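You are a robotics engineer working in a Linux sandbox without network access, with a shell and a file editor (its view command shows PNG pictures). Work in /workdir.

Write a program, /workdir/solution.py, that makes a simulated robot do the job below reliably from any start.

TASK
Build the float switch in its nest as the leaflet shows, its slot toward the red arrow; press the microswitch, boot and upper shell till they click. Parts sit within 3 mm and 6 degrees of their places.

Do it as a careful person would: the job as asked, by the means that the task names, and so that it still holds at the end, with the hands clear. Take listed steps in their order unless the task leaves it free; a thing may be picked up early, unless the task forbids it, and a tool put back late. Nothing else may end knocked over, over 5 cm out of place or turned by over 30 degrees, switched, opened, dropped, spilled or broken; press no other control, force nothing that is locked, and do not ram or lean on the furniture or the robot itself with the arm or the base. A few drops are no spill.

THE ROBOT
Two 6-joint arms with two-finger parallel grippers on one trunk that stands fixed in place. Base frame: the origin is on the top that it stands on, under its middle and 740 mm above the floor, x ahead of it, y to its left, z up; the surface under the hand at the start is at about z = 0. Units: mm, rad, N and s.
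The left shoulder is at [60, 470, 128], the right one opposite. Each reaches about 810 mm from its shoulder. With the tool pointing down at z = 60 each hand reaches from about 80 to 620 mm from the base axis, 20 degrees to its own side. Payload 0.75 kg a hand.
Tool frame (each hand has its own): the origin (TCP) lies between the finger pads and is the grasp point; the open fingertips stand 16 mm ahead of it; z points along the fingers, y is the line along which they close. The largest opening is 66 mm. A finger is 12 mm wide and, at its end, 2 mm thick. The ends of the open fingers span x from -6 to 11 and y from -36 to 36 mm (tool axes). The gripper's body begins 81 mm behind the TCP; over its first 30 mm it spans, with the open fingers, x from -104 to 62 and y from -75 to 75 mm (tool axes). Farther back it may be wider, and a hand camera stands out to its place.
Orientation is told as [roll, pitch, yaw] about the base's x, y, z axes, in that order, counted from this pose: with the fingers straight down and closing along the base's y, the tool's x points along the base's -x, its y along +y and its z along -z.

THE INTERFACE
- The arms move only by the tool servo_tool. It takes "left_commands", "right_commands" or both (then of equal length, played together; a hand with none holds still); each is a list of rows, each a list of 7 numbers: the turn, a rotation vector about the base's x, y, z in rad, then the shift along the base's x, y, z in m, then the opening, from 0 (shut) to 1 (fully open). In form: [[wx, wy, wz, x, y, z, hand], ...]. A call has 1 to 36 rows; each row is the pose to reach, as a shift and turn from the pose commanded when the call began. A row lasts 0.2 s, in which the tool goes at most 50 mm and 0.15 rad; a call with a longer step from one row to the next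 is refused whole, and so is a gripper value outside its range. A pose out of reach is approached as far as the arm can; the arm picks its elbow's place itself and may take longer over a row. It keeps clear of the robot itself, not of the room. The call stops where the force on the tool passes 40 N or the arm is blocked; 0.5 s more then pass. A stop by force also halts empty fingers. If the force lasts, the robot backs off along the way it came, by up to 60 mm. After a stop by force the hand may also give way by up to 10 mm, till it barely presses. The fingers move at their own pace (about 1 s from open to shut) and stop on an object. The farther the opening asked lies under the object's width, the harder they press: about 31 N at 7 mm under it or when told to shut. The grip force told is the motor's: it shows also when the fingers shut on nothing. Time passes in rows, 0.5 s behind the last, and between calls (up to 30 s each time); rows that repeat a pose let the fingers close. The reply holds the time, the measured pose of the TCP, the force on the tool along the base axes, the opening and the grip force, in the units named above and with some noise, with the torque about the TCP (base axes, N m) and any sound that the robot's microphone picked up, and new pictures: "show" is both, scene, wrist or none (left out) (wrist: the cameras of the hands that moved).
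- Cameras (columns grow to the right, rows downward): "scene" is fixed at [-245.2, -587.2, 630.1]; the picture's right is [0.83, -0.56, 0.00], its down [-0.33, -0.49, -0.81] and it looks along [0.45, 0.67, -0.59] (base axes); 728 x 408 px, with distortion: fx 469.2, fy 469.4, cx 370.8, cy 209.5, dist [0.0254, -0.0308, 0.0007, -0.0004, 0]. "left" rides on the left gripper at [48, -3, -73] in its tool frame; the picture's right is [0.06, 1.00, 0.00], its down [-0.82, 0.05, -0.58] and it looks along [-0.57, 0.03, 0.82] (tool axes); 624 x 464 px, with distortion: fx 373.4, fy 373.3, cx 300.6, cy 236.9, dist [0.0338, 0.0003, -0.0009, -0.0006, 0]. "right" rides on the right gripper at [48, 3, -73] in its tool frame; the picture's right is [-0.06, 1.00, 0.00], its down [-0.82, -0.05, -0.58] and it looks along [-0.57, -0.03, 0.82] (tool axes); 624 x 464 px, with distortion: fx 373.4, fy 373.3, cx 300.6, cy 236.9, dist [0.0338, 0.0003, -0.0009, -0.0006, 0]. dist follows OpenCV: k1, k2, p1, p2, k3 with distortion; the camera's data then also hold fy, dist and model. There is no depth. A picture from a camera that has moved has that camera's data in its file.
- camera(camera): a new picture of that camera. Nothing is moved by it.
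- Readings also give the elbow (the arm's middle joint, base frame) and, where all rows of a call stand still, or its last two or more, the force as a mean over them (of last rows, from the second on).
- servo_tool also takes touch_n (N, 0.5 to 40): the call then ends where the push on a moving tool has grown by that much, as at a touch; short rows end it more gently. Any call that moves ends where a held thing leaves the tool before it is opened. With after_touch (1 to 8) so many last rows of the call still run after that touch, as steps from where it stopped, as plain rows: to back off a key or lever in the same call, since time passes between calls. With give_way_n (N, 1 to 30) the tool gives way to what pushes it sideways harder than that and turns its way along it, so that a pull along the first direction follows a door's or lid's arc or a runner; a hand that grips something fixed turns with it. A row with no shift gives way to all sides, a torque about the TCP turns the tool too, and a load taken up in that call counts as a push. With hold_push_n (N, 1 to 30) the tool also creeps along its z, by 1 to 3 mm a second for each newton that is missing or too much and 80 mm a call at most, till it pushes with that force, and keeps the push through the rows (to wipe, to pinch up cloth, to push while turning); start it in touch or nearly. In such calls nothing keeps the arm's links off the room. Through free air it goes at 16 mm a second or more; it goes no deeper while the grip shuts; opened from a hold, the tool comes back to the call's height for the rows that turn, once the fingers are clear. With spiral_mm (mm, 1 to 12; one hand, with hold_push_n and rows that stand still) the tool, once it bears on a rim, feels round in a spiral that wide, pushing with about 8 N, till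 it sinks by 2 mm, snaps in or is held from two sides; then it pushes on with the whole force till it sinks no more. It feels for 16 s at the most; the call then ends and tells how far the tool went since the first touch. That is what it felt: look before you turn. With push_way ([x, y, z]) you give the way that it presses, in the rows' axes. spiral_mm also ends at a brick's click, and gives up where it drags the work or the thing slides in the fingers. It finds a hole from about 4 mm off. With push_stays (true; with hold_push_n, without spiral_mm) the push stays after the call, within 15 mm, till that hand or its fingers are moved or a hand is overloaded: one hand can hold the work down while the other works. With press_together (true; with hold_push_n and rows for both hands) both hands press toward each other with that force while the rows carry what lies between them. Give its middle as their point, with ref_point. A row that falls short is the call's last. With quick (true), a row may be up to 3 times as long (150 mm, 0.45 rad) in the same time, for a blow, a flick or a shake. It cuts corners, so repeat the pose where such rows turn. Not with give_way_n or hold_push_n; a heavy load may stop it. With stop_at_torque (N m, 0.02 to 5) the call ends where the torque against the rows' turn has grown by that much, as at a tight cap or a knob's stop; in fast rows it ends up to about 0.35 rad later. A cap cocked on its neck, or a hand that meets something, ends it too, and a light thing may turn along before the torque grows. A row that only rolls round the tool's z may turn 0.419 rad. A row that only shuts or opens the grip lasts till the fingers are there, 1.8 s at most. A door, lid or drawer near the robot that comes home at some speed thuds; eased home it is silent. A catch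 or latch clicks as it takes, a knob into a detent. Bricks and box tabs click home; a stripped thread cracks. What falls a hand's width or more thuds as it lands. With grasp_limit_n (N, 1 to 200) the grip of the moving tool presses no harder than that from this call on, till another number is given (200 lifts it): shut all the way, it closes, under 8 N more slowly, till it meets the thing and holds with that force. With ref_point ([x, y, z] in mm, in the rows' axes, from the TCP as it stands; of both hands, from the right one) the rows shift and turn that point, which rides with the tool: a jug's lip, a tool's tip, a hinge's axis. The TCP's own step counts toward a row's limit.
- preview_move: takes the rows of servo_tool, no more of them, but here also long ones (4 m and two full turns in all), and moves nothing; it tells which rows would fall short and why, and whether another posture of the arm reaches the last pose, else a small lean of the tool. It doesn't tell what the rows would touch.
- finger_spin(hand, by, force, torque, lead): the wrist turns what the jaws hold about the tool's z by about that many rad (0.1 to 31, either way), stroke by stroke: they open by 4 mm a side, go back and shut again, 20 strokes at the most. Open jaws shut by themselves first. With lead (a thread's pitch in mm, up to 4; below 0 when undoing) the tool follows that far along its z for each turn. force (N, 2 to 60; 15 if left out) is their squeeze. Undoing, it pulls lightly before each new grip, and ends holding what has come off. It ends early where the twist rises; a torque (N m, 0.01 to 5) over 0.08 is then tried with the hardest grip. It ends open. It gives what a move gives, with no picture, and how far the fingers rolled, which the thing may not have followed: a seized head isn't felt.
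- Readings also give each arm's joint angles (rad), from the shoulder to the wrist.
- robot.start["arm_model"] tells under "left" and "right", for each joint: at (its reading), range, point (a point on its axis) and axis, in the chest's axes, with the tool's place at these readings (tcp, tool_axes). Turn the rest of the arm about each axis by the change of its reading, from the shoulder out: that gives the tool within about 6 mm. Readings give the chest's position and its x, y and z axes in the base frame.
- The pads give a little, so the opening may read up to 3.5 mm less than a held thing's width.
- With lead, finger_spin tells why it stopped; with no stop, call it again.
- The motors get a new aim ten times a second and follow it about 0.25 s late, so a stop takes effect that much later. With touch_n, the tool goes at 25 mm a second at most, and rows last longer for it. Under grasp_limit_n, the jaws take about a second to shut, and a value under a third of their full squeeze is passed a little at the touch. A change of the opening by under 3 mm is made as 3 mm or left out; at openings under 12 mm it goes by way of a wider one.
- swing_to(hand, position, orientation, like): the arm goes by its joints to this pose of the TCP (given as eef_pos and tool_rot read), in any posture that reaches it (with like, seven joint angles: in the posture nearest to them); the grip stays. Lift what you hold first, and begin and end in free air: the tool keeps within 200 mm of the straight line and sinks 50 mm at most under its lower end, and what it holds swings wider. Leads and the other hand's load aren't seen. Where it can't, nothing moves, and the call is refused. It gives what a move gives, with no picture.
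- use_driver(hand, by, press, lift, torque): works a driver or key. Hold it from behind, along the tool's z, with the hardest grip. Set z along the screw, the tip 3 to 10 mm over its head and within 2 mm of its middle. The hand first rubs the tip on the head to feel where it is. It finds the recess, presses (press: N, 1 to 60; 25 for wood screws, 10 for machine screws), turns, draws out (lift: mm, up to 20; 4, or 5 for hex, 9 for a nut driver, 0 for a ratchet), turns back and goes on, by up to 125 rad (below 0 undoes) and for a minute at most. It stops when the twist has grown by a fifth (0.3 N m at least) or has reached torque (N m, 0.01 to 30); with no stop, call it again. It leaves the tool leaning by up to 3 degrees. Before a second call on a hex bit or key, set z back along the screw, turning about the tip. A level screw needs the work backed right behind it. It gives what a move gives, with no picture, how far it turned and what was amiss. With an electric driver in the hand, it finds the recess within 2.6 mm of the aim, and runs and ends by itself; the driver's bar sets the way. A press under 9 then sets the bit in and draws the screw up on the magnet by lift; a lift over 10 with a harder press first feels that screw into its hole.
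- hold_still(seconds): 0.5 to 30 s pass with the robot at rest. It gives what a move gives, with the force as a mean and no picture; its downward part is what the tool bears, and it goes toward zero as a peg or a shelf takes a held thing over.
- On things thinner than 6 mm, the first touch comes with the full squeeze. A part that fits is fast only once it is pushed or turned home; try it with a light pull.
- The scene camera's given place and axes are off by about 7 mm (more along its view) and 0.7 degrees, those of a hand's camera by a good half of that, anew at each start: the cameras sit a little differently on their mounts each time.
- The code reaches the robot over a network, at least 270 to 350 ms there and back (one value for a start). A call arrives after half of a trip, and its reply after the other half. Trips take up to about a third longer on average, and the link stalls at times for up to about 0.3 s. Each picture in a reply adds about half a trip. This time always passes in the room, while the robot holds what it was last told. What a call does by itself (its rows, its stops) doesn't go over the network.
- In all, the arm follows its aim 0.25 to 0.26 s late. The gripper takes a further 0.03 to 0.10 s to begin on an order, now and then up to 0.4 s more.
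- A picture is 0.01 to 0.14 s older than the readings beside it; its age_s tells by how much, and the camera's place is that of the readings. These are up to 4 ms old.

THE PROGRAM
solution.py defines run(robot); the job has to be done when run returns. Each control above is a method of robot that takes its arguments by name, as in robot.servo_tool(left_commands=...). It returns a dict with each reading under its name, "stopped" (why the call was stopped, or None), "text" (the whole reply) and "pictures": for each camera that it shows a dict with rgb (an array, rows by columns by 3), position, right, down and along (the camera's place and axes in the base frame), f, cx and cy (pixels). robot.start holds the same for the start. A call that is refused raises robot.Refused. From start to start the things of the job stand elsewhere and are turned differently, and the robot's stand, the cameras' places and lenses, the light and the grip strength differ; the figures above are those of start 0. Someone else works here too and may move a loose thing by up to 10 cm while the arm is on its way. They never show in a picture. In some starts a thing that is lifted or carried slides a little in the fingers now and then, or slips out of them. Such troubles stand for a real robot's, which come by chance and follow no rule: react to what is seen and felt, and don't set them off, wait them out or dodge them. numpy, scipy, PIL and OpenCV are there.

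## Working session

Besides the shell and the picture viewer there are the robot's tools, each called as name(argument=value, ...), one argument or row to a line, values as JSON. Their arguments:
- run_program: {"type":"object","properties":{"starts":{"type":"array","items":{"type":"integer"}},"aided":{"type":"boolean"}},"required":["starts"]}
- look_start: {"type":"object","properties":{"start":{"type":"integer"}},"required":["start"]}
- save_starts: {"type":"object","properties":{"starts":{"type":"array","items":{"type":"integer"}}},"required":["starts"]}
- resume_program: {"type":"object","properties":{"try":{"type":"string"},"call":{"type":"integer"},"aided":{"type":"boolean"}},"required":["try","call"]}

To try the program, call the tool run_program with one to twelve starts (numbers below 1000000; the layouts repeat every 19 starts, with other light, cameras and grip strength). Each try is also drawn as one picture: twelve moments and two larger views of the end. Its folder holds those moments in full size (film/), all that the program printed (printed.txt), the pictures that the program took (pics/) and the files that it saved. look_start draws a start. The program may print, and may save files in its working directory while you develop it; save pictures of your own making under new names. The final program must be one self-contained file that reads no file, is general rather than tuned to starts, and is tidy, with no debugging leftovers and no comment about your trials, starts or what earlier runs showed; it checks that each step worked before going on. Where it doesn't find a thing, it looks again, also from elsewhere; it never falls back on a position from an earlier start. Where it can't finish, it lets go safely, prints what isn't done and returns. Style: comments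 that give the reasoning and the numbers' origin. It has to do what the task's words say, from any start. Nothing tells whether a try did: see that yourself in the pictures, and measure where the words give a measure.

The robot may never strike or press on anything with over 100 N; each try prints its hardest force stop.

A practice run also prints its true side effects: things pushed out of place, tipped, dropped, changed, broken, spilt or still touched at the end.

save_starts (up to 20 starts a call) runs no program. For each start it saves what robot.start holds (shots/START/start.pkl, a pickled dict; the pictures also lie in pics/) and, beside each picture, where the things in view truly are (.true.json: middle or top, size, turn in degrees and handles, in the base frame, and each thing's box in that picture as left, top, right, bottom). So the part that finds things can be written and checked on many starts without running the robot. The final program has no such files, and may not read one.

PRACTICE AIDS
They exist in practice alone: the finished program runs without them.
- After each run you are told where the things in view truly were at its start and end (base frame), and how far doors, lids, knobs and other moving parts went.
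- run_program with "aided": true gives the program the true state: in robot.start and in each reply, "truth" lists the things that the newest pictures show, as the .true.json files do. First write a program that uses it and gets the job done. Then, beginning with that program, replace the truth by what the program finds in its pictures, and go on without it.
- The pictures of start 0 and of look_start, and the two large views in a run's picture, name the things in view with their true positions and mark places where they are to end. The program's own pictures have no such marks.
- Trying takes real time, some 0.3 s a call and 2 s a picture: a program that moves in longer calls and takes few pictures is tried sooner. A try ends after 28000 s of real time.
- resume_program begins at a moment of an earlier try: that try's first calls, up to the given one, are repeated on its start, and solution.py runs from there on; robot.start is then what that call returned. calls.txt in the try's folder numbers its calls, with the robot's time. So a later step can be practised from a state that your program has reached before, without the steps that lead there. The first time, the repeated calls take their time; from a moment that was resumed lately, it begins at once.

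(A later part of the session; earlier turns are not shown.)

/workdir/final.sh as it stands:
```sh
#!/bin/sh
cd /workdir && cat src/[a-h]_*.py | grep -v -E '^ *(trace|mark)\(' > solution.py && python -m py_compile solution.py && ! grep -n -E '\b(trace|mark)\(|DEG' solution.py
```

```bash
cd /workdir && ./final.sh && awk 'length>125' solution.py | wc -l && wc solution.py && grep -n -E "open\(|pickle|truth|import " solution.py; cp solution.py tmp/solution_040.py; md5sum solution.py
```

```text
0
  2022  15103 112714 solution.py
17:from functools import lru_cache
18:from itertools import cycle, product
20:import cv2
21:import numpy as np
22:from numpy.linalg import inv, norm
23:from scipy.linalg import cho_factor, cho_solve
24:from scipy.spatial import ConvexHull, cKDTree
d0f59a1dfe0c169d0d3237b72ea6f9f1  solution.py
```

run_program(
  starts=[71,72,73,74,75,76,77,78,79,80,81,82],
)

```text
start 71: the program ran to its end; ended at 534 s after 168 calls; force stops 0; side effects: none; picture: runs/040_start71/film.png
truly, at the start (base frame, mm): lower float shell middle [264.0, 173.0, 8.0], turned 109.0 degrees; ballast weight middle [388.0, 3.0, 12.0], turned -12.0 degrees; ball cage middle [400.0, -200.0, 11.0], turned 49.0 degrees; steel ball middle [310.0, -255.0, 10.0], turned 37.0 degrees; microswitch middle [227.0, -383.0, 6.0], turned 54.0 degrees; cable boot middle [385.0, -369.0, 11.0], turned -137.0 degrees; upper float shell middle [96.0, -124.0, 16.0], turned 23.0 degrees; float switch leaflet middle [574.0, -166.0, 133.0], turned -95.0 degrees
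truly, at the end (base frame, mm): lower float shell middle [290.0, -81.0, 16.0], turned -90.0 degrees; ballast weight middle [290.0, -42.0, 24.0], turned 90.0 degrees; ball cage middle [290.0, -75.0, 23.0], turned 90.0 degrees; steel ball middle [291.0, -75.0, 25.0], turned 127.0 degrees; cable boot middle [290.0, -131.0, 23.0], turned -90.0 degrees; upper float shell middle [290.0, -81.0, 33.0], turned -90.0 degrees; float switch leaflet middle [574.0, -166.0, 133.0], turned -95.0 degrees
The float switch is built.

start 72: the program ran to its end; ended at 635 s after 198 calls; force stops 0; side effects: none; picture: runs/040_start72/film.png
truly, at the start (base frame, mm): lower float shell middle [182.0, 200.0, 8.0], turned 89.0 degrees; ballast weight middle [324.0, 132.0, 12.0], turned -50.0 degrees; ball cage middle [169.0, 82.0, 11.0], turned -36.0 degrees; steel ball middle [291.0, 56.0, 18.0], turned 118.0 degrees; microswitch middle [408.0, 92.0, 6.0], turned 127.0 degrees; cable boot middle [212.0, -176.0, 11.0], turned -89.0 degrees; upper float shell middle [323.0, -158.0, 16.0], turned -114.0 degrees; float switch leaflet middle [572.0, 74.0, 133.0], turned -89.0 degrees
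truly, at the end (base frame, mm): lower float shell middle [290.0, 21.0, 16.0], turned -90.0 degrees; ballast weight middle [290.0, 59.0, 24.0], turned -90.0 degrees; ball cage middle [290.0, 27.0, 23.0], turned -90.0 degrees; steel ball middle [290.0, 27.0, 25.0], turned -152.0 degrees; microswitch middle [290.0, -2.0, 22.0], turned -90.0 degrees; cable boot middle [290.0, -29.0, 23.0], turned -90.0 degrees; upper float shell middle [290.0, 21.0, 33.0], turned -90.0 degrees
The float switch is built.

start 73: the program ran to its end; ended at 593 s after 190 calls; force stops 0; side effects: none; picture: runs/040_start73/film.png
truly, at the start (base frame, mm): lower float shell middle [250.0, 221.0, 8.0], turned -29.0 degrees; ballast weight middle [276.0, 306.0, 12.0], turned -81.0 degrees; ball cage middle [197.0, 18.0, 11.0], turned 86.0 degrees; steel ball middle [292.0, 197.0, 22.0], turned 171.0 degrees; microswitch middle [311.0, -116.0, 6.0], turned -88.0 degrees; cable boot middle [297.0, -308.0, 11.0], turned -102.0 degrees; upper float shell middle [202.0, -93.0, 16.0], turned 150.0 degrees; float switch leaflet middle [453.0, 147.0, 133.0], turned -91.0 degrees
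truly, at the end (base frame, mm): lower float shell middle [290.0, 20.0, 16.0], turned -90.0 degrees; ballast weight middle [290.0, 59.0, 24.0], turned 90.0 degrees; ball cage middle [290.0, 27.0, 23.0], turned 90.0 degrees; steel ball middle [290.0, 27.0, 25.0], turned 81.0 degrees; microswitch middle [290.0, -2.0, 22.0], turned -90.0 degrees; cable boot middle [290.0, -30.0, 23.0], turned -90.0 degrees; upper float shell middle [290.0, 20.0, 33.0], turned -90.0 degrees; float switch leaflet middle [453.0, 147.0, 133.0], turned -91.0 degrees
Trying again: the left arm stopped short: stopped in row 20 (left hand): the held thing left the tool; the commanded pose is now the measured one.
The float switch is built.

start 74: the program ran to its end; ended at 704 s after 217 calls; force stops 0; side effects: none; picture: runs/040_start74/film.png
truly, at the start (base frame, mm): lower float shell middle [213.0, 216.0, 8.0], turned 12.0 degrees; ballast weight middle [89.0, 114.0, 12.0], turned 152.0 degrees; ball cage middle [303.0, -188.0, 11.0], turned -96.0 degrees; steel ball middle [51.0, 239.0, 10.0], turned -28.0 degrees; microswitch middle [366.0, 88.0, 6.0], turned -5.0 degrees; cable boot middle [403.0, -308.0, 11.0], turned 135.0 degrees; upper float shell middle [147.0, -100.0, 16.0], turned -48.0 degrees; float switch leaflet middle [544.0, -7.0, 133.0], turned -102.0 degrees
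truly, at the end (base frame, mm): lower float shell middle [240.0, 20.0, 16.0], turned -90.0 degrees; ballast weight middle [241.0, 58.0, 24.0], turned 90.0 degrees; ball cage middle [240.0, 26.0, 23.0], turned -90.0 degrees; steel ball middle [240.0, 25.0, 25.0], turned -148.0 degrees; microswitch middle [240.0, -3.0, 22.0], turned -90.0 degrees; cable boot middle [240.0, -30.0, 23.0], turned -90.0 degrees; upper float shell middle [240.0, 20.0, 33.0], turned -90.0 degrees
Trying again: the left arm stopped short: stopped in row 25 (left hand): the held thing left the tool; the commanded pose is now the measured one.
The float switch is built.

start 75: the program ran to its end; ended at 640 s after 200 calls; force stops 0; side effects: none; picture: runs/040_start75/film.png
truly, at the start (base frame, mm): lower float shell middle [219.0, 170.0, 8.0], turned -172.0 degrees; ballast weight middle [404.0, 231.0, 12.0], turned -7.0 degrees; ball cage middle [197.0, 0.0, 11.0], turned 178.0 degrees; steel ball middle [240.0, 102.0, 10.0], turned -131.0 degrees; microswitch middle [407.0, 23.0, 6.0], turned -178.0 degrees; cable boot middle [254.0, -131.0, 11.0], turned 170.0 degrees; upper float shell middle [168.0, -97.0, 16.0], turned -69.0 degrees; float switch leaflet middle [565.0, 43.0, 133.0], turned -90.0 degrees
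truly, at the end (base frame, mm): lower float shell middle [290.0, -30.0, 16.0], turned -90.0 degrees; ballast weight middle [289.0, 9.0, 24.0], turned 90.0 degrees; ball cage middle [290.0, -23.0, 23.0], turned 90.0 degrees; steel ball middle [289.0, -25.0, 25.0], turned 138.0 degrees; microswitch middle [290.0, -52.0, 22.0], turned -90.0 degrees; cable boot middle [290.0, -80.0, 23.0], turned -90.0 degrees; upper float shell middle [290.0, -30.0, 33.0], turned -90.0 degrees
Trying again: the right arm stopped short: stopped in row 10 (right hand): the held thing left the tool; the commanded pose is now the measured one.
The float switch is built.

start 76: the program ran to its end; ended at 656 s after 216 calls; force stops 0; side effects: none; picture: runs/040_start76/film.png
truly, at the start (base frame, mm): lower float shell middle [295.0, 298.0, 8.0], turned 148.0 degrees; ballast weight middle [144.0, 75.0, 12.0], turned -133.0 degrees; ball cage middle [314.0, 195.0, 11.0], turned 143.0 degrees; steel ball middle [375.0, 87.0, 10.0], turned 2.0 degrees; microswitch middle [116.0, -96.0, 6.0], turned -163.0 degrees; cable boot middle [152.0, -3.0, 11.0], turned -58.0 degrees; upper float shell middle [128.0, -251.0, 16.0], turned -153.0 degrees; float switch leaflet middle [545.0, 31.0, 133.0], turned -92.0 degrees
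truly, at the end (base frame, mm): lower float shell middle [240.0, 20.0, 16.0], turned -90.0 degrees; ballast weight middle [240.0, 59.0, 24.0], turned 90.0 degrees; ball cage middle [239.0, 26.0, 23.0], turned 90.0 degrees; steel ball middle [239.0, 26.0, 25.0], turned 92.0 degrees; microswitch middle [240.0, -3.0, 22.0], turned -90.0 degrees; cable boot middle [240.0, -30.0, 23.0], turned -90.0 degrees; upper float shell middle [240.0, 20.0, 33.0], turned -90.0 degrees
The float switch is built.

start 77: the program ran to its end; ended at 601 s after 190 calls; force stops 0; side effects: none; picture: runs/040_start77/film.png
truly, at the start (base frame, mm): lower float shell middle [175.0, 84.0, 8.0], turned 126.0 degrees; ballast weight middle [378.0, -30.0, 12.0], turned -66.0 degrees; ball cage middle [406.0, -93.0, 11.0], turned -73.0 degrees; steel ball middle [271.0, 194.0, 10.0], turned -48.0 degrees; microswitch middle [331.0, -82.0, 6.0], turned -173.0 degrees; cable boot middle [385.0, -174.0, 11.0], turned -142.0 degrees; upper float shell middle [187.0, -126.0, 16.0], turned 168.0 degrees; float switch leaflet middle [551.0, 114.0, 133.0], turned -87.0 degrees
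truly, at the end (base frame, mm): lower float shell middle [289.0, 19.0, 16.0], turned -90.0 degrees; ballast weight middle [290.0, 58.0, 24.0], turned -90.0 degrees; ball cage middle [289.0, 26.0, 23.0], turned 90.0 degrees; steel ball middle [290.0, 26.0, 25.0], turned -139.0 degrees; microswitch middle [289.0, -3.0, 22.0], turned -90.0 degrees; cable boot middle [289.0, -31.0, 23.0], turned -90.0 degrees; upper float shell middle [289.0, 19.0, 33.0], turned -90.0 degrees; float switch leaflet middle [551.0, 114.0, 133.0], turned -87.0 degrees
Trying again: the right arm stopped short: stopped in row 10 (right hand): the held thing left the tool; the commanded pose is now the measured one.
The float switch is built.

start 78: the program ran to its end; ended at 615 s after 188 calls; force stops 0; side effects: none; picture: runs/040_start78/film.png
truly, at the start (base frame, mm): lower float shell middle [163.0, 131.0, 8.0], turned 163.0 degrees; ballast weight middle [331.0, 133.0, 12.0], turned 69.0 degrees; ball cage middle [384.0, -2.0, 11.0], turned 170.0 degrees; steel ball middle [387.0, 108.0, 10.0], turned 152.0 degrees; microswitch middle [203.0, -174.0, 6.0], turned -58.0 degrees; cable boot middle [334.0, -78.0, 11.0], turned 28.0 degrees; upper float shell middle [151.0, -15.0, 16.0], turned 141.0 degrees; float switch leaflet middle [597.0, 36.0, 133.0], turned -97.0 degrees
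truly, at the end (base frame, mm): lower float shell middle [291.0, 21.0, 16.0], turned -90.0 degrees; ballast weight middle [291.0, 60.0, 24.0], turned -90.0 degrees; ball cage middle [291.0, 27.0, 23.0], turned 90.0 degrees; steel ball middle [292.0, 28.0, 25.0], turned 62.0 degrees; microswitch middle [291.0, -2.0, 22.0], turned -90.0 degrees; cable boot middle [291.0, -29.0, 23.0], turned -90.0 degrees; upper float shell middle [291.0, 21.0, 33.0], turned -90.0 degrees
The float switch is built.

start 79: the program ran to its end; ended at 782 s after 245 calls; force stops 0; side effects: none; picture: runs/040_start79/film.png
truly, at the start (base frame, mm): lower float shell middle [186.0, 217.0, 8.0], turned -5.0 degrees; ballast weight middle [343.0, 218.0, 12.0], turned 102.0 degrees; ball cage middle [292.0, -98.0, 11.0], turned -76.0 degrees; steel ball middle [390.0, 95.0, 10.0], turned 155.0 degrees; microswitch middle [201.0, -254.0, 6.0], turned -25.0 degrees; cable boot middle [161.0, 110.0, 11.0], turned -155.0 degrees; upper float shell middle [129.0, -140.0, 16.0], turned 23.0 degrees; float switch leaflet middle [555.0, 128.0, 133.0], turned -91.0 degrees
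truly, at the end (base frame, mm): lower float shell middle [290.0, 70.0, 16.0], turned -90.0 degrees; ballast weight middle [291.0, 108.0, 24.0], turned 90.0 degrees; ball cage middle [290.0, 77.0, 23.0], turned 90.0 degrees; steel ball middle [289.0, 77.0, 25.0], turned 154.0 degrees; microswitch middle [290.0, 48.0, 22.0], turned -90.0 degrees; cable boot middle [290.0, 20.0, 23.0], turned -90.0 degrees; upper float shell middle [290.0, 70.0, 33.0], turned -90.0 degrees; float switch leaflet middle [555.0, 128.0, 133.0], turned -91.0 degrees
Trying again: the left hand has no free way there.
Trying again: the cage is not to be seen where it was.
The float switch is built.

start 80: the program ran to its end; ended at 777 s after 249 calls; force stops 0; side effects: none; picture: runs/040_start80/film.png
truly, at the start (base frame, mm): lower float shell middle [123.0, 303.0, 8.0], turned 132.0 degrees; ballast weight middle [159.0, 69.0, 12.0], turned -96.0 degrees; ball cage middle [101.0, 14.0, 11.0], turned -25.0 degrees; steel ball middle [112.0, 119.0, 10.0], turned -90.0 degrees; microswitch middle [297.0, 172.0, 6.0], turned -12.0 degrees; cable boot middle [305.0, -72.0, 11.0], turned 11.0 degrees; upper float shell middle [136.0, -179.0, 16.0], turned -126.0 degrees; float switch leaflet middle [463.0, 142.0, 133.0], turned -94.0 degrees
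truly, at the end (base frame, mm): lower float shell middle [240.0, 71.0, 16.0], turned -90.0 degrees; ballast weight middle [241.0, 109.0, 24.0], turned -90.0 degrees; ball cage middle [241.0, 77.0, 23.0], turned -90.0 degrees; steel ball middle [242.0, 77.0, 25.0], turned 180.0 degrees; microswitch middle [240.0, 48.0, 22.0], turned -90.0 degrees; cable boot middle [240.0, 21.0, 23.0], turned -90.0 degrees; upper float shell middle [240.0, 71.0, 33.0], turned -90.0 degrees; float switch leaflet middle [463.0, 142.0, 133.0], turned -94.0 degrees
Trying again: the weight is not to be seen where it was.
The float switch is built.

start 81: the program ran to its end; ended at 585 s after 180 calls; force stops 0; side effects: none; picture: runs/040_start81/film.png
truly, at the start (base frame, mm): lower float shell middle [295.0, 279.0, 8.0], turned -170.0 degrees; ballast weight middle [374.0, 136.0, 12.0], turned -28.0 degrees; ball cage middle [214.0, 91.0, 11.0], turned -31.0 degrees; steel ball middle [386.0, 7.0, 10.0], turned -131.0 degrees; microswitch middle [338.0, -135.0, 6.0], turned 36.0 degrees; cable boot middle [159.0, -56.0, 11.0], turned -161.0 degrees; upper float shell middle [310.0, -263.0, 16.0], turned -174.0 degrees; float switch leaflet middle [588.0, -107.0, 133.0], turned -78.0 degrees
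truly, at the end (base frame, mm): lower float shell middle [290.0, -29.0, 16.0], turned -90.0 degrees; ballast weight middle [290.0, 9.0, 24.0], turned -90.0 degrees; ball cage middle [289.0, -23.0, 23.0], turned -90.0 degrees; steel ball middle [289.0, -23.0, 25.0], turned -40.0 degrees; microswitch middle [289.0, -52.0, 22.0], turned -90.0 degrees; cable boot middle [289.0, -79.0, 23.0], turned -90.0 degrees; upper float shell middle [290.0, -29.0, 33.0], turned -90.0 degrees
The float switch is built.

start 82: the program ran to its end; ended at 637 s after 193 calls; force stops 0; side effects: none; picture: runs/040_start82/film.png
truly, at the start (base frame, mm): lower float shell middle [348.0, 206.0, 8.0], turned -123.0 degrees; ballast weight middle [305.0, 331.0, 12.0], turned -49.0 degrees; ball cage middle [363.0, 34.0, 11.0], turned -113.0 degrees; steel ball middle [64.0, 123.0, 10.0], turned 35.0 degrees; microswitch middle [101.0, -39.0, 6.0], turned -109.0 degrees; cable boot middle [384.0, -25.0, 11.0], turned -14.0 degrees; upper float shell middle [265.0, -179.0, 16.0], turned -170.0 degrees; float switch leaflet middle [535.0, 4.0, 133.0], turned -87.0 degrees
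truly, at the end (base frame, mm): lower float shell middle [240.0, 71.0, 16.0], turned -90.0 degrees; ballast weight middle [241.0, 109.0, 24.0], turned -90.0 degrees; ball cage middle [240.0, 77.0, 23.0], turned -90.0 degrees; steel ball middle [241.0, 77.0, 25.0], turned -54.0 degrees; microswitch middle [240.0, 48.0, 22.0], turned -90.0 degrees; cable boot middle [240.0, 21.0, 23.0], turned -90.0 degrees; upper float shell middle [240.0, 71.0, 33.0], turned -90.0 degrees
Trying again: the weight lies elsewhere than was thought.
The float switch is built.
```

```bash
cd /workdir; ls runs/040_start79 runs/040_start79/film | head -40; python - <<'E'
import cv2,numpy as np
ims=[]
for s in range(71,83):
    im=cv2.imread(f'runs/040_start{s}/film.png')[620:980,:640]; im=cv2.resize(im,None,fx=.72,fy=.72,interpolation=cv2.INTER_AREA); cv2.putText(im,str(s),(5,20),0,.7,(255,255,255),2); ims.append(im)
cv2.imwrite('tmp/a.png',np.vstack([np.hstack(ims[k:k+3]) for k in range(0,12,3)]))
E
head -5 runs/040_start79/calls.txt; grep -n -i -E "stop|snap" runs/040_start7[3457]/calls.txt | cut -c1-200 | head -30
```

```text
runs/040_start79:
calls.txt
film
film.png
pics
printed.txt
solution.py

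runs/040_start79/film:
00_0s.png
01_24s.png
02_59s.png
03_95s.png
04_128s.png
05_191s.png
06_251s.png
07_319s.png
08_401s.png
09_505s.png
10_661s.png
11_782s.png
1 1.8 s swing_to
2 3.5 s swing_to
3 5.0 s servo_tool
4 7.0 s servo_tool
5 8.9 s servo_tool
```

View /workdir/tmp/a.png

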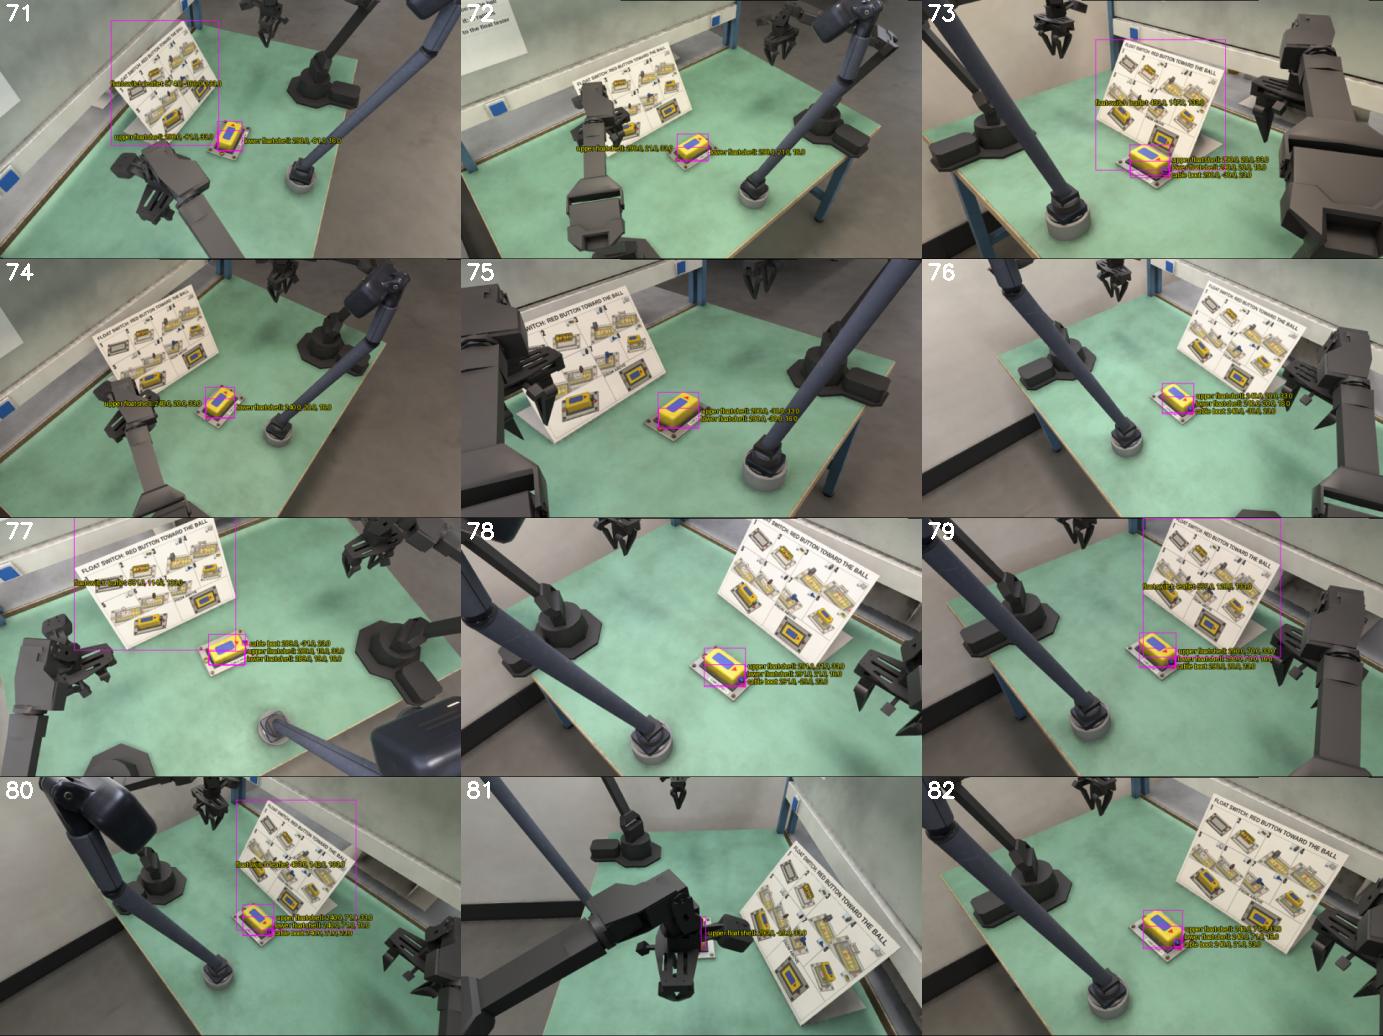

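View /workdir/runs/040_start79/film.png

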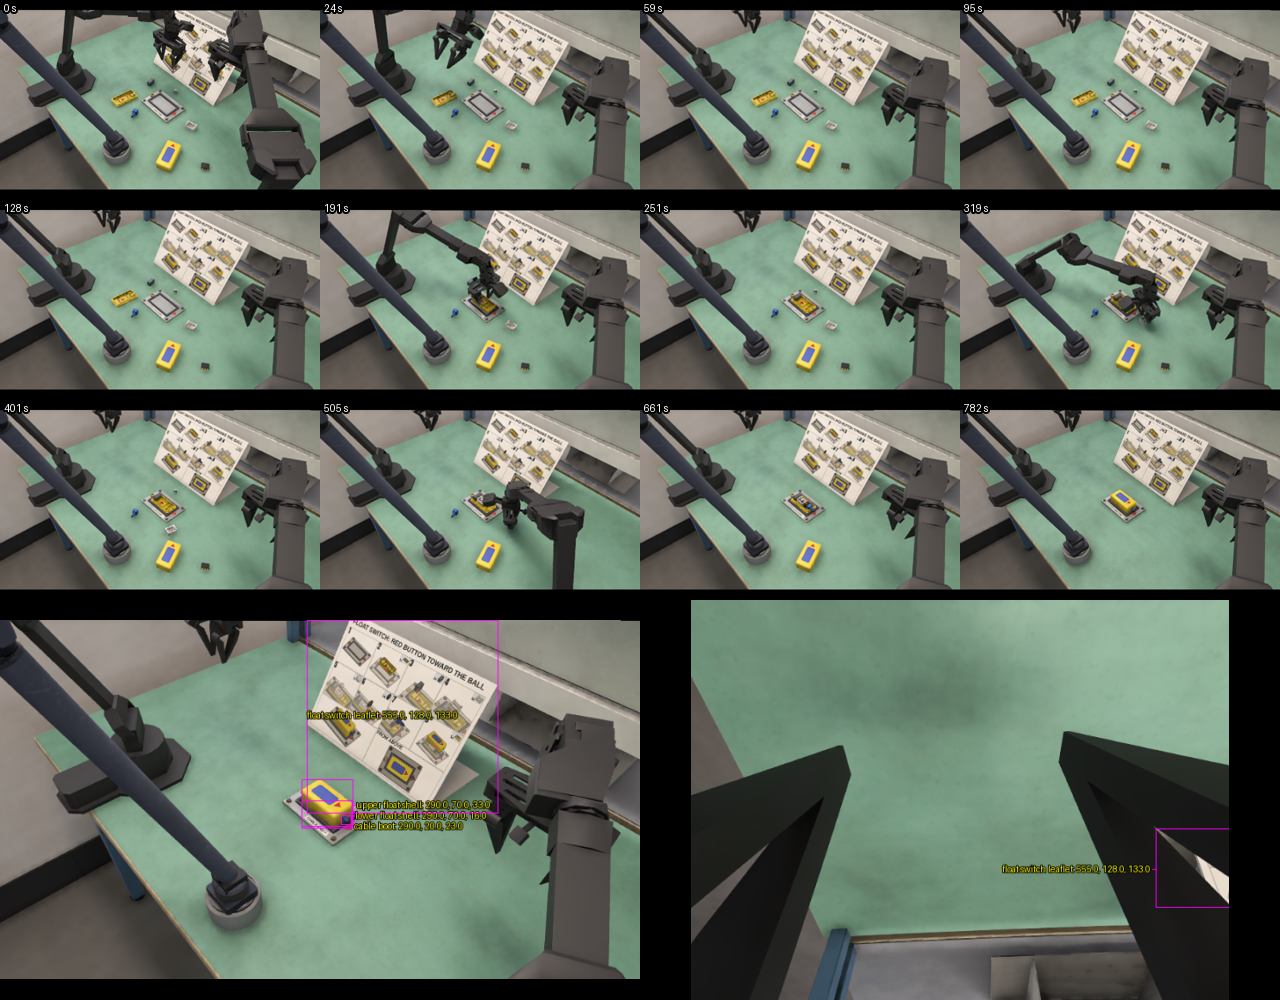

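```bash
cd /workdir && md5sum solution.py tmp/solution_040.py && wc solution.py && grep -n -i -E "truth|open\(|pickle|imwrite|\.save\(|start [0-9]|trial|run 0" solution.py | head -20; ls; ls tries 2>/dev/null | tail -5
```

```text
d0f59a1dfe0c169d0d3237b72ea6f9f1  solution.py
d0f59a1dfe0c169d0d3237b72ea6f9f1  tmp/solution_040.py
  2022  15103 112714 solution.py
973:    def trial_fit(self, view, part, T, loose, tilt):
1012:                fits = [self.trial_fit(view, part, start, 8 if part is NEST else 3, tilt) for start in starts]
1178:        fit = self.trial_fit(view, part, old, loose, tilt)
1181:            turned = self.trial_fit(view, part, old @ HALF_TURN, loose, tilt)
1219:        fit = self.trial_fit(view, part, self.home(part), 1.5, 0.005)
__pycache__
an1.py
an10.py
an2.py
an3.py
an4.py
an5.py
an6.py
an7.py
an8.py
an9.py
ballacc.py
ballneg.py
ballpos.py
busy.py
busy2.py
c_fing.py
c_lower.py
c_lower2.py
c_nest.py
c_small.py
calib.py
cstat.py
dv.py
ed.py
ev.py
extremes.py
final.sh
fing.py
fitgeo.py
flip.py
fv.py
geo.py
kin.py
lib0.py
lib1.py
mc.py
mc2.py
mc3.py
mcrep.py
merits.py
mk.sh
models.py
mont.py
off.py
pics
plate.py
plate2.py
rep.py
runs
shots
solution.py
src
st.py
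start0
t1.py
t10.py
t11.py
t12.py
t13.py
t2.py
t2b.py
t2c.py
t3.py
t4.py
t5.py
t6.py
t7.py
t8.py
t9.py
tmp
tones.py
tr.py
tumb.py
v1.py
v2.py
v3.py
v4.py
```

run_program(
  starts=[83,84,85,86,87,88,89,90,91,92,93,94],
  aided=false,
)

```text
start 83: the program ran to its end; ended at 610 s after 203 calls; force stops 0; side effects: none; picture: runs/041_start83/film.png
truly, at the start (base frame, mm): lower float shell middle [290.0, 196.0, 8.0], turned -32.0 degrees; ballast weight middle [133.0, 75.0, 12.0], turned 165.0 degrees; ball cage middle [398.0, -122.0, 11.0], turned 40.0 degrees; steel ball middle [172.0, 18.0, 10.0], turned 2.0 degrees; microswitch middle [309.0, -178.0, 6.0], turned 96.0 degrees; cable boot middle [341.0, -285.0, 11.0], turned -140.0 degrees; upper float shell middle [120.0, -162.0, 16.0], turned 43.0 degrees; float switch leaflet middle [572.0, -145.0, 133.0], turned -85.0 degrees
truly, at the end (base frame, mm): lower float shell middle [290.0, -80.0, 16.0], turned -90.0 degrees; ballast weight middle [290.0, -41.0, 24.0], turned -90.0 degrees; microswitch middle [290.0, -103.0, 22.0], turned -90.0 degrees; cable boot middle [290.0, -130.0, 23.0], turned -90.0 degrees; upper float shell middle [290.0, -80.0, 33.0], turned -90.0 degrees; float switch leaflet middle [572.0, -145.0, 133.0], turned -85.0 degrees
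The float switch is built.

start 84: the program ran to its end; ended at 762 s after 237 calls; force stops 0; side effects: none; picture: runs/041_start84/film.png
truly, at the start (base frame, mm): lower float shell middle [42.0, 141.0, 8.0], turned 5.0 degrees; ballast weight middle [294.0, 206.0, 12.0], turned -115.0 degrees; ball cage middle [186.0, 86.0, 11.0], turned 4.0 degrees; steel ball middle [84.0, 14.0, 10.0], turned 72.0 degrees; microswitch middle [310.0, 66.0, 6.0], turned -160.0 degrees; cable boot middle [270.0, -236.0, 11.0], turned -159.0 degrees; upper float shell middle [120.0, -204.0, 16.0], turned 109.0 degrees; float switch leaflet middle [486.0, 42.0, 133.0], turned -78.0 degrees
truly, at the end (base frame, mm): lower float shell middle [189.0, -30.0, 16.0], turned -90.0 degrees; microswitch middle [189.0, -53.0, 22.0], turned -90.0 degrees; cable boot middle [190.0, -80.0, 23.0], turned -90.0 degrees; upper float shell middle [189.0, -30.0, 33.0], turned -90.0 degrees; float switch leaflet middle [486.0, 42.0, 133.0], turned -78.0 degrees
The float switch is built.

start 85: the program ran to its end; ended at 644 s after 209 calls; force stops 0; side effects: none; picture: runs/041_start85/film.png
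truly, at the start (base frame, mm): lower float shell middle [145.0, 45.0, 8.0], turned -118.0 degrees; ballast weight middle [376.0, 31.0, 12.0], turned -86.0 degrees; ball cage middle [214.0, 262.0, 11.0], turned 88.0 degrees; steel ball middle [300.0, 192.0, 10.0], turned -111.0 degrees; microswitch middle [346.0, 191.0, 6.0], turned 77.0 degrees; cable boot middle [99.0, -68.0, 11.0], turned 42.0 degrees; upper float shell middle [184.0, -235.0, 16.0], turned 151.0 degrees; float switch leaflet middle [587.0, -62.0, 133.0], turned -96.0 degrees
truly, at the end (base frame, mm): lower float shell middle [290.0, 20.0, 16.0], turned -90.0 degrees; ballast weight middle [290.0, 59.0, 24.0], turned -90.0 degrees; ball cage middle [290.0, 27.0, 23.0], turned 90.0 degrees; steel ball middle [290.0, 27.0, 25.0], turned 159.0 degrees; microswitch middle [290.0, -2.0, 22.0], turned -90.0 degrees; cable boot middle [290.0, -30.0, 23.0], turned -90.0 degrees; upper float shell middle [290.0, 20.0, 33.0], turned -90.0 degrees
The float switch is built.

start 86: the program ran to its end; ended at 588 s after 181 calls; force stops 0; side effects: none; picture: runs/041_start86/film.png
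truly, at the start (base frame, mm): lower float shell middle [207.0, 284.0, 8.0], turned -179.0 degrees; ballast weight middle [267.0, 185.0, 12.0], turned -66.0 degrees; ball cage middle [346.0, 153.0, 11.0], turned 79.0 degrees; steel ball middle [388.0, 37.0, 10.0], turned 15.0 degrees; microswitch middle [287.0, -148.0, 6.0], turned 18.0 degrees; cable boot middle [250.0, -235.0, 11.0], turned 112.0 degrees; upper float shell middle [360.0, -155.0, 16.0], turned -84.0 degrees; float switch leaflet middle [532.0, -81.0, 133.0], turned -93.0 degrees
truly, at the end (base frame, mm): lower float shell middle [291.0, 20.0, 16.0], turned -90.0 degrees; ballast weight middle [291.0, 58.0, 24.0], turned -90.0 degrees; ball cage middle [291.0, 26.0, 23.0], turned -90.0 degrees; steel ball middle [291.0, 26.0, 25.0], turned 105.0 degrees; microswitch middle [290.0, -3.0, 22.0], turned -90.0 degrees; cable boot middle [290.0, -30.0, 23.0], turned -90.0 degrees; upper float shell middle [291.0, 20.0, 33.0], turned -90.0 degrees; float switch leaflet middle [532.0, -81.0, 133.0], turned -93.0 degrees
The float switch is built.

start 87: the program ran to its end; ended at 1871 s after 535 calls; force stops 0; side effects: none; picture: runs/041_start87/film.png
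truly, at the start (base frame, mm): lower float shell middle [340.0, -69.0, 8.0], turned 88.0 degrees; ballast weight middle [198.0, 7.0, 12.0], turned 65.0 degrees; ball cage middle [271.0, 161.0, 11.0], turned -5.0 degrees; steel ball middle [255.0, -90.0, 18.0], turned -41.0 degrees; microswitch middle [145.0, -157.0, 6.0], turned 176.0 degrees; cable boot middle [230.0, -302.0, 11.0], turned -107.0 degrees; upper float shell middle [10.0, -135.0, 16.0], turned -96.0 degrees; float switch leaflet middle [534.0, -91.0, 133.0], turned -100.0 degrees
truly, at the end (base frame, mm): lower float shell middle [241.0, -131.0, 16.0], turned -90.0 degrees; ballast weight middle [241.0, -92.0, 24.0], turned 90.0 degrees; ball cage middle [240.0, -125.0, 23.0], turned 90.0 degrees; steel ball middle [240.0, -125.0, 25.0], turned 49.0 degrees; microswitch middle [241.0, -153.0, 22.0], turned -90.0 degrees; cable boot middle [241.0, -181.0, 23.0], turned -90.0 degrees; upper float shell middle [10.0, -140.0, 16.0], turned -97.0 degrees; float switch leaflet middle [534.0, -91.0, 133.0], turned -100.0 degrees
Not done, as the upper shell would not go in. Still to go in: upper shell.

start 88: the program ran to its end; ended at 628 s after 198 calls; force stops 1, the hardest at 40 N; side effects: none; picture: runs/041_start88/film.png
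truly, at the start (base frame, mm): lower float shell middle [282.0, 369.0, 8.0], turned -102.0 degrees; ballast weight middle [367.0, 237.0, 12.0], turned 157.0 degrees; ball cage middle [384.0, -17.0, 11.0], turned -72.0 degrees; steel ball middle [400.0, 305.0, 10.0], turned 92.0 degrees; microswitch middle [214.0, 31.0, 6.0], turned -135.0 degrees; cable boot middle [189.0, -27.0, 11.0], turned -143.0 degrees; upper float shell middle [195.0, -125.0, 16.0], turned -69.0 degrees; float switch leaflet middle [585.0, 138.0, 133.0], turned -96.0 degrees
truly, at the end (base frame, mm): lower float shell middle [290.0, 70.0, 16.0], turned -90.0 degrees; ballast weight middle [290.0, 109.0, 24.0], turned 90.0 degrees; ball cage middle [290.0, 77.0, 23.0], turned 90.0 degrees; steel ball middle [290.0, 77.0, 25.0], turned 2.0 degrees; microswitch middle [290.0, 48.0, 22.0], turned -90.0 degrees; cable boot middle [290.0, 20.0, 23.0], turned -90.0 degrees; upper float shell middle [290.0, 70.0, 33.0], turned -90.0 degrees; float switch leaflet middle [585.0, 138.0, 133.0], turned -96.0 degrees
Trying again: the right arm stopped short: stopped in row 3 (right hand): the force on the tool passed its limit at 40 N (the readings are from after the stop); the commanded pose is now the measured one.
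The float switch is built.

start 89: the program ran to its end; ended at 748 s after 241 calls; force stops 0; side effects: none; picture: runs/041_start89/film.png
truly, at the start (base frame, mm): lower float shell middle [248.0, 84.0, 8.0], turned -90.0 degrees; ballast weight middle [314.0, 61.0, 12.0], turned 101.0 degrees; ball cage middle [87.0, 54.0, 11.0], turned 55.0 degrees; steel ball middle [253.0, 102.0, 14.0], turned 179.0 degrees; microswitch middle [211.0, -194.0, 6.0], turned -108.0 degrees; cable boot middle [266.0, -245.0, 11.0], turned 17.0 degrees; upper float shell middle [115.0, -125.0, 16.0], turned 31.0 degrees; float switch leaflet middle [509.0, -82.0, 133.0], turned -72.0 degrees
truly, at the end (base frame, mm): lower float shell middle [290.0, -80.0, 16.0], turned -90.0 degrees; ball cage middle [289.0, -74.0, 23.0], turned 90.0 degrees; cable boot middle [289.0, -130.0, 23.0], turned -90.0 degrees; upper float shell middle [290.0, -80.0, 33.0], turned -90.0 degrees; float switch leaflet middle [509.0, -82.0, 133.0], turned -72.0 degrees
Trying again: the right arm stopped short: stopped in row 9 (right hand): the held thing left the tool; the commanded pose is now the measured one.
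The float switch is built.

start 90: the program ran to its end; ended at 574 s after 182 calls; force stops 0; side effects: none; picture: runs/041_start90/film.png
truly, at the start (base frame, mm): lower float shell middle [264.0, 173.0, 8.0], turned 109.0 degrees; ballast weight middle [388.0, 3.0, 12.0], turned -12.0 degrees; ball cage middle [400.0, -200.0, 11.0], turned 49.0 degrees; steel ball middle [310.0, -255.0, 10.0], turned 37.0 degrees; microswitch middle [227.0, -383.0, 6.0], turned 54.0 degrees; cable boot middle [385.0, -369.0, 11.0], turned -137.0 degrees; upper float shell middle [96.0, -124.0, 16.0], turned 23.0 degrees; float switch leaflet middle [574.0, -166.0, 133.0], turned -95.0 degrees
truly, at the end (base frame, mm): lower float shell middle [290.0, -81.0, 16.0], turned -90.0 degrees; ballast weight middle [291.0, -42.0, 24.0], turned 90.0 degrees; steel ball middle [291.0, -74.0, 25.0], turned 127.0 degrees; cable boot middle [290.0, -131.0, 23.0], turned -90.0 degrees; upper float shell middle [290.0, -81.0, 33.0], turned -90.0 degrees; float switch leaflet middle [574.0, -166.0, 133.0], turned -95.0 degrees
The float switch is built.

start 91: the program ran to its end; ended at 607 s after 190 calls; force stops 0; side effects: none; picture: runs/041_start91/film.png
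truly, at the start (base frame, mm): lower float shell middle [182.0, 200.0, 8.0], turned 89.0 degrees; ballast weight middle [324.0, 132.0, 12.0], turned -50.0 degrees; ball cage middle [169.0, 82.0, 11.0], turned -36.0 degrees; steel ball middle [291.0, 56.0, 18.0], turned 118.0 degrees; microswitch middle [408.0, 92.0, 6.0], turned 127.0 degrees; cable boot middle [212.0, -176.0, 11.0], turned -89.0 degrees; upper float shell middle [323.0, -158.0, 16.0], turned -114.0 degrees; float switch leaflet middle [572.0, 74.0, 133.0], turned -89.0 degrees
truly, at the end (base frame, mm): lower float shell middle [290.0, 20.0, 16.0], turned -90.0 degrees; ballast weight middle [290.0, 58.0, 24.0], turned -90.0 degrees; ball cage middle [290.0, 27.0, 23.0], turned -90.0 degrees; steel ball middle [290.0, 26.0, 25.0], turned -152.0 degrees; microswitch middle [290.0, -3.0, 22.0], turned -90.0 degrees; cable boot middle [290.0, -30.0, 23.0], turned -90.0 degrees; upper float shell middle [290.0, 20.0, 33.0], turned -90.0 degrees
The float switch is built.

start 92: the program ran to its end; ended at 656 s after 203 calls; force stops 0; side effects: none; picture: runs/041_start92/film.png
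truly, at the start (base frame, mm): lower float shell middle [250.0, 221.0, 8.0], turned -29.0 degrees; ballast weight middle [276.0, 306.0, 12.0], turned -81.0 degrees; ball cage middle [197.0, 18.0, 11.0], turned 86.0 degrees; steel ball middle [292.0, 197.0, 22.0], turned 171.0 degrees; microswitch middle [311.0, -116.0, 6.0], turned -88.0 degrees; cable boot middle [297.0, -308.0, 11.0], turned -102.0 degrees; upper float shell middle [202.0, -93.0, 16.0], turned 150.0 degrees; float switch leaflet middle [453.0, 147.0, 133.0], turned -91.0 degrees
truly, at the end (base frame, mm): lower float shell middle [290.0, 21.0, 16.0], turned -90.0 degrees; ballast weight middle [291.0, 59.0, 24.0], turned 90.0 degrees; ball cage middle [290.0, 27.0, 23.0], turned 90.0 degrees; steel ball middle [290.0, 28.0, 25.0], turned 81.0 degrees; microswitch middle [290.0, -2.0, 22.0], turned -90.0 degrees; cable boot middle [290.0, -29.0, 23.0], turned -90.0 degrees; upper float shell middle [290.0, 21.0, 33.0], turned -90.0 degrees; float switch leaflet middle [453.0, 147.0, 133.0], turned -91.0 degrees
Trying again: the upper shell is not to be seen where it was.
The float switch is built.

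start 93: the program ran to its end; ended at 838 s after 247 calls; force stops 0; side effects: none; picture: runs/041_start93/film.png
truly, at the start (base frame, mm): lower float shell middle [213.0, 216.0, 8.0], turned 12.0 degrees; ballast weight middle [89.0, 114.0, 12.0], turned 152.0 degrees; ball cage middle [303.0, -188.0, 11.0], turned -96.0 degrees; steel ball middle [51.0, 239.0, 10.0], turned -28.0 degrees; microswitch middle [366.0, 88.0, 6.0], turned -5.0 degrees; cable boot middle [403.0, -308.0, 11.0], turned 135.0 degrees; upper float shell middle [147.0, -100.0, 16.0], turned -48.0 degrees; float switch leaflet middle [544.0, -7.0, 133.0], turned -102.0 degrees
truly, at the end (base frame, mm): lower float shell middle [240.0, 21.0, 16.0], turned -90.0 degrees; ballast weight middle [241.0, 59.0, 24.0], turned 90.0 degrees; ball cage middle [240.0, 27.0, 23.0], turned -90.0 degrees; steel ball middle [239.0, 27.0, 25.0], turned -148.0 degrees; microswitch middle [240.0, -2.0, 22.0], turned -90.0 degrees; cable boot middle [240.0, -29.0, 23.0], turned -90.0 degrees; upper float shell middle [240.0, 21.0, 33.0], turned -90.0 degrees
Trying again: the upper shell is not to be seen where it was.
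The float switch is built.

start 94: the program ran to its end; ended at 599 s after 188 calls; force stops 0; side effects: none; picture: runs/041_start94/film.png
truly, at the start (base frame, mm): lower float shell middle [219.0, 170.0, 8.0], turned -172.0 degrees; ballast weight middle [404.0, 231.0, 12.0], turned -7.0 degrees; ball cage middle [197.0, 0.0, 11.0], turned 178.0 degrees; steel ball middle [240.0, 102.0, 10.0], turned -131.0 degrees; microswitch middle [407.0, 23.0, 6.0], turned -178.0 degrees; cable boot middle [254.0, -131.0, 11.0], turned 170.0 degrees; upper float shell middle [168.0, -97.0, 16.0], turned -69.0 degrees; float switch leaflet middle [565.0, 43.0, 133.0], turned -90.0 degrees
truly, at the end (base frame, mm): lower float shell middle [290.0, -30.0, 16.0], turned -90.0 degrees; ballast weight middle [290.0, 8.0, 24.0], turned 90.0 degrees; ball cage middle [290.0, -24.0, 23.0], turned 90.0 degrees; steel ball middle [291.0, -25.0, 25.0], turned 139.0 degrees; microswitch middle [290.0, -53.0, 22.0], turned -90.0 degrees; cable boot middle [290.0, -80.0, 23.0], turned -90.0 degrees; upper float shell middle [290.0, -30.0, 33.0], turned -90.0 degrees
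The float switch is built.
```

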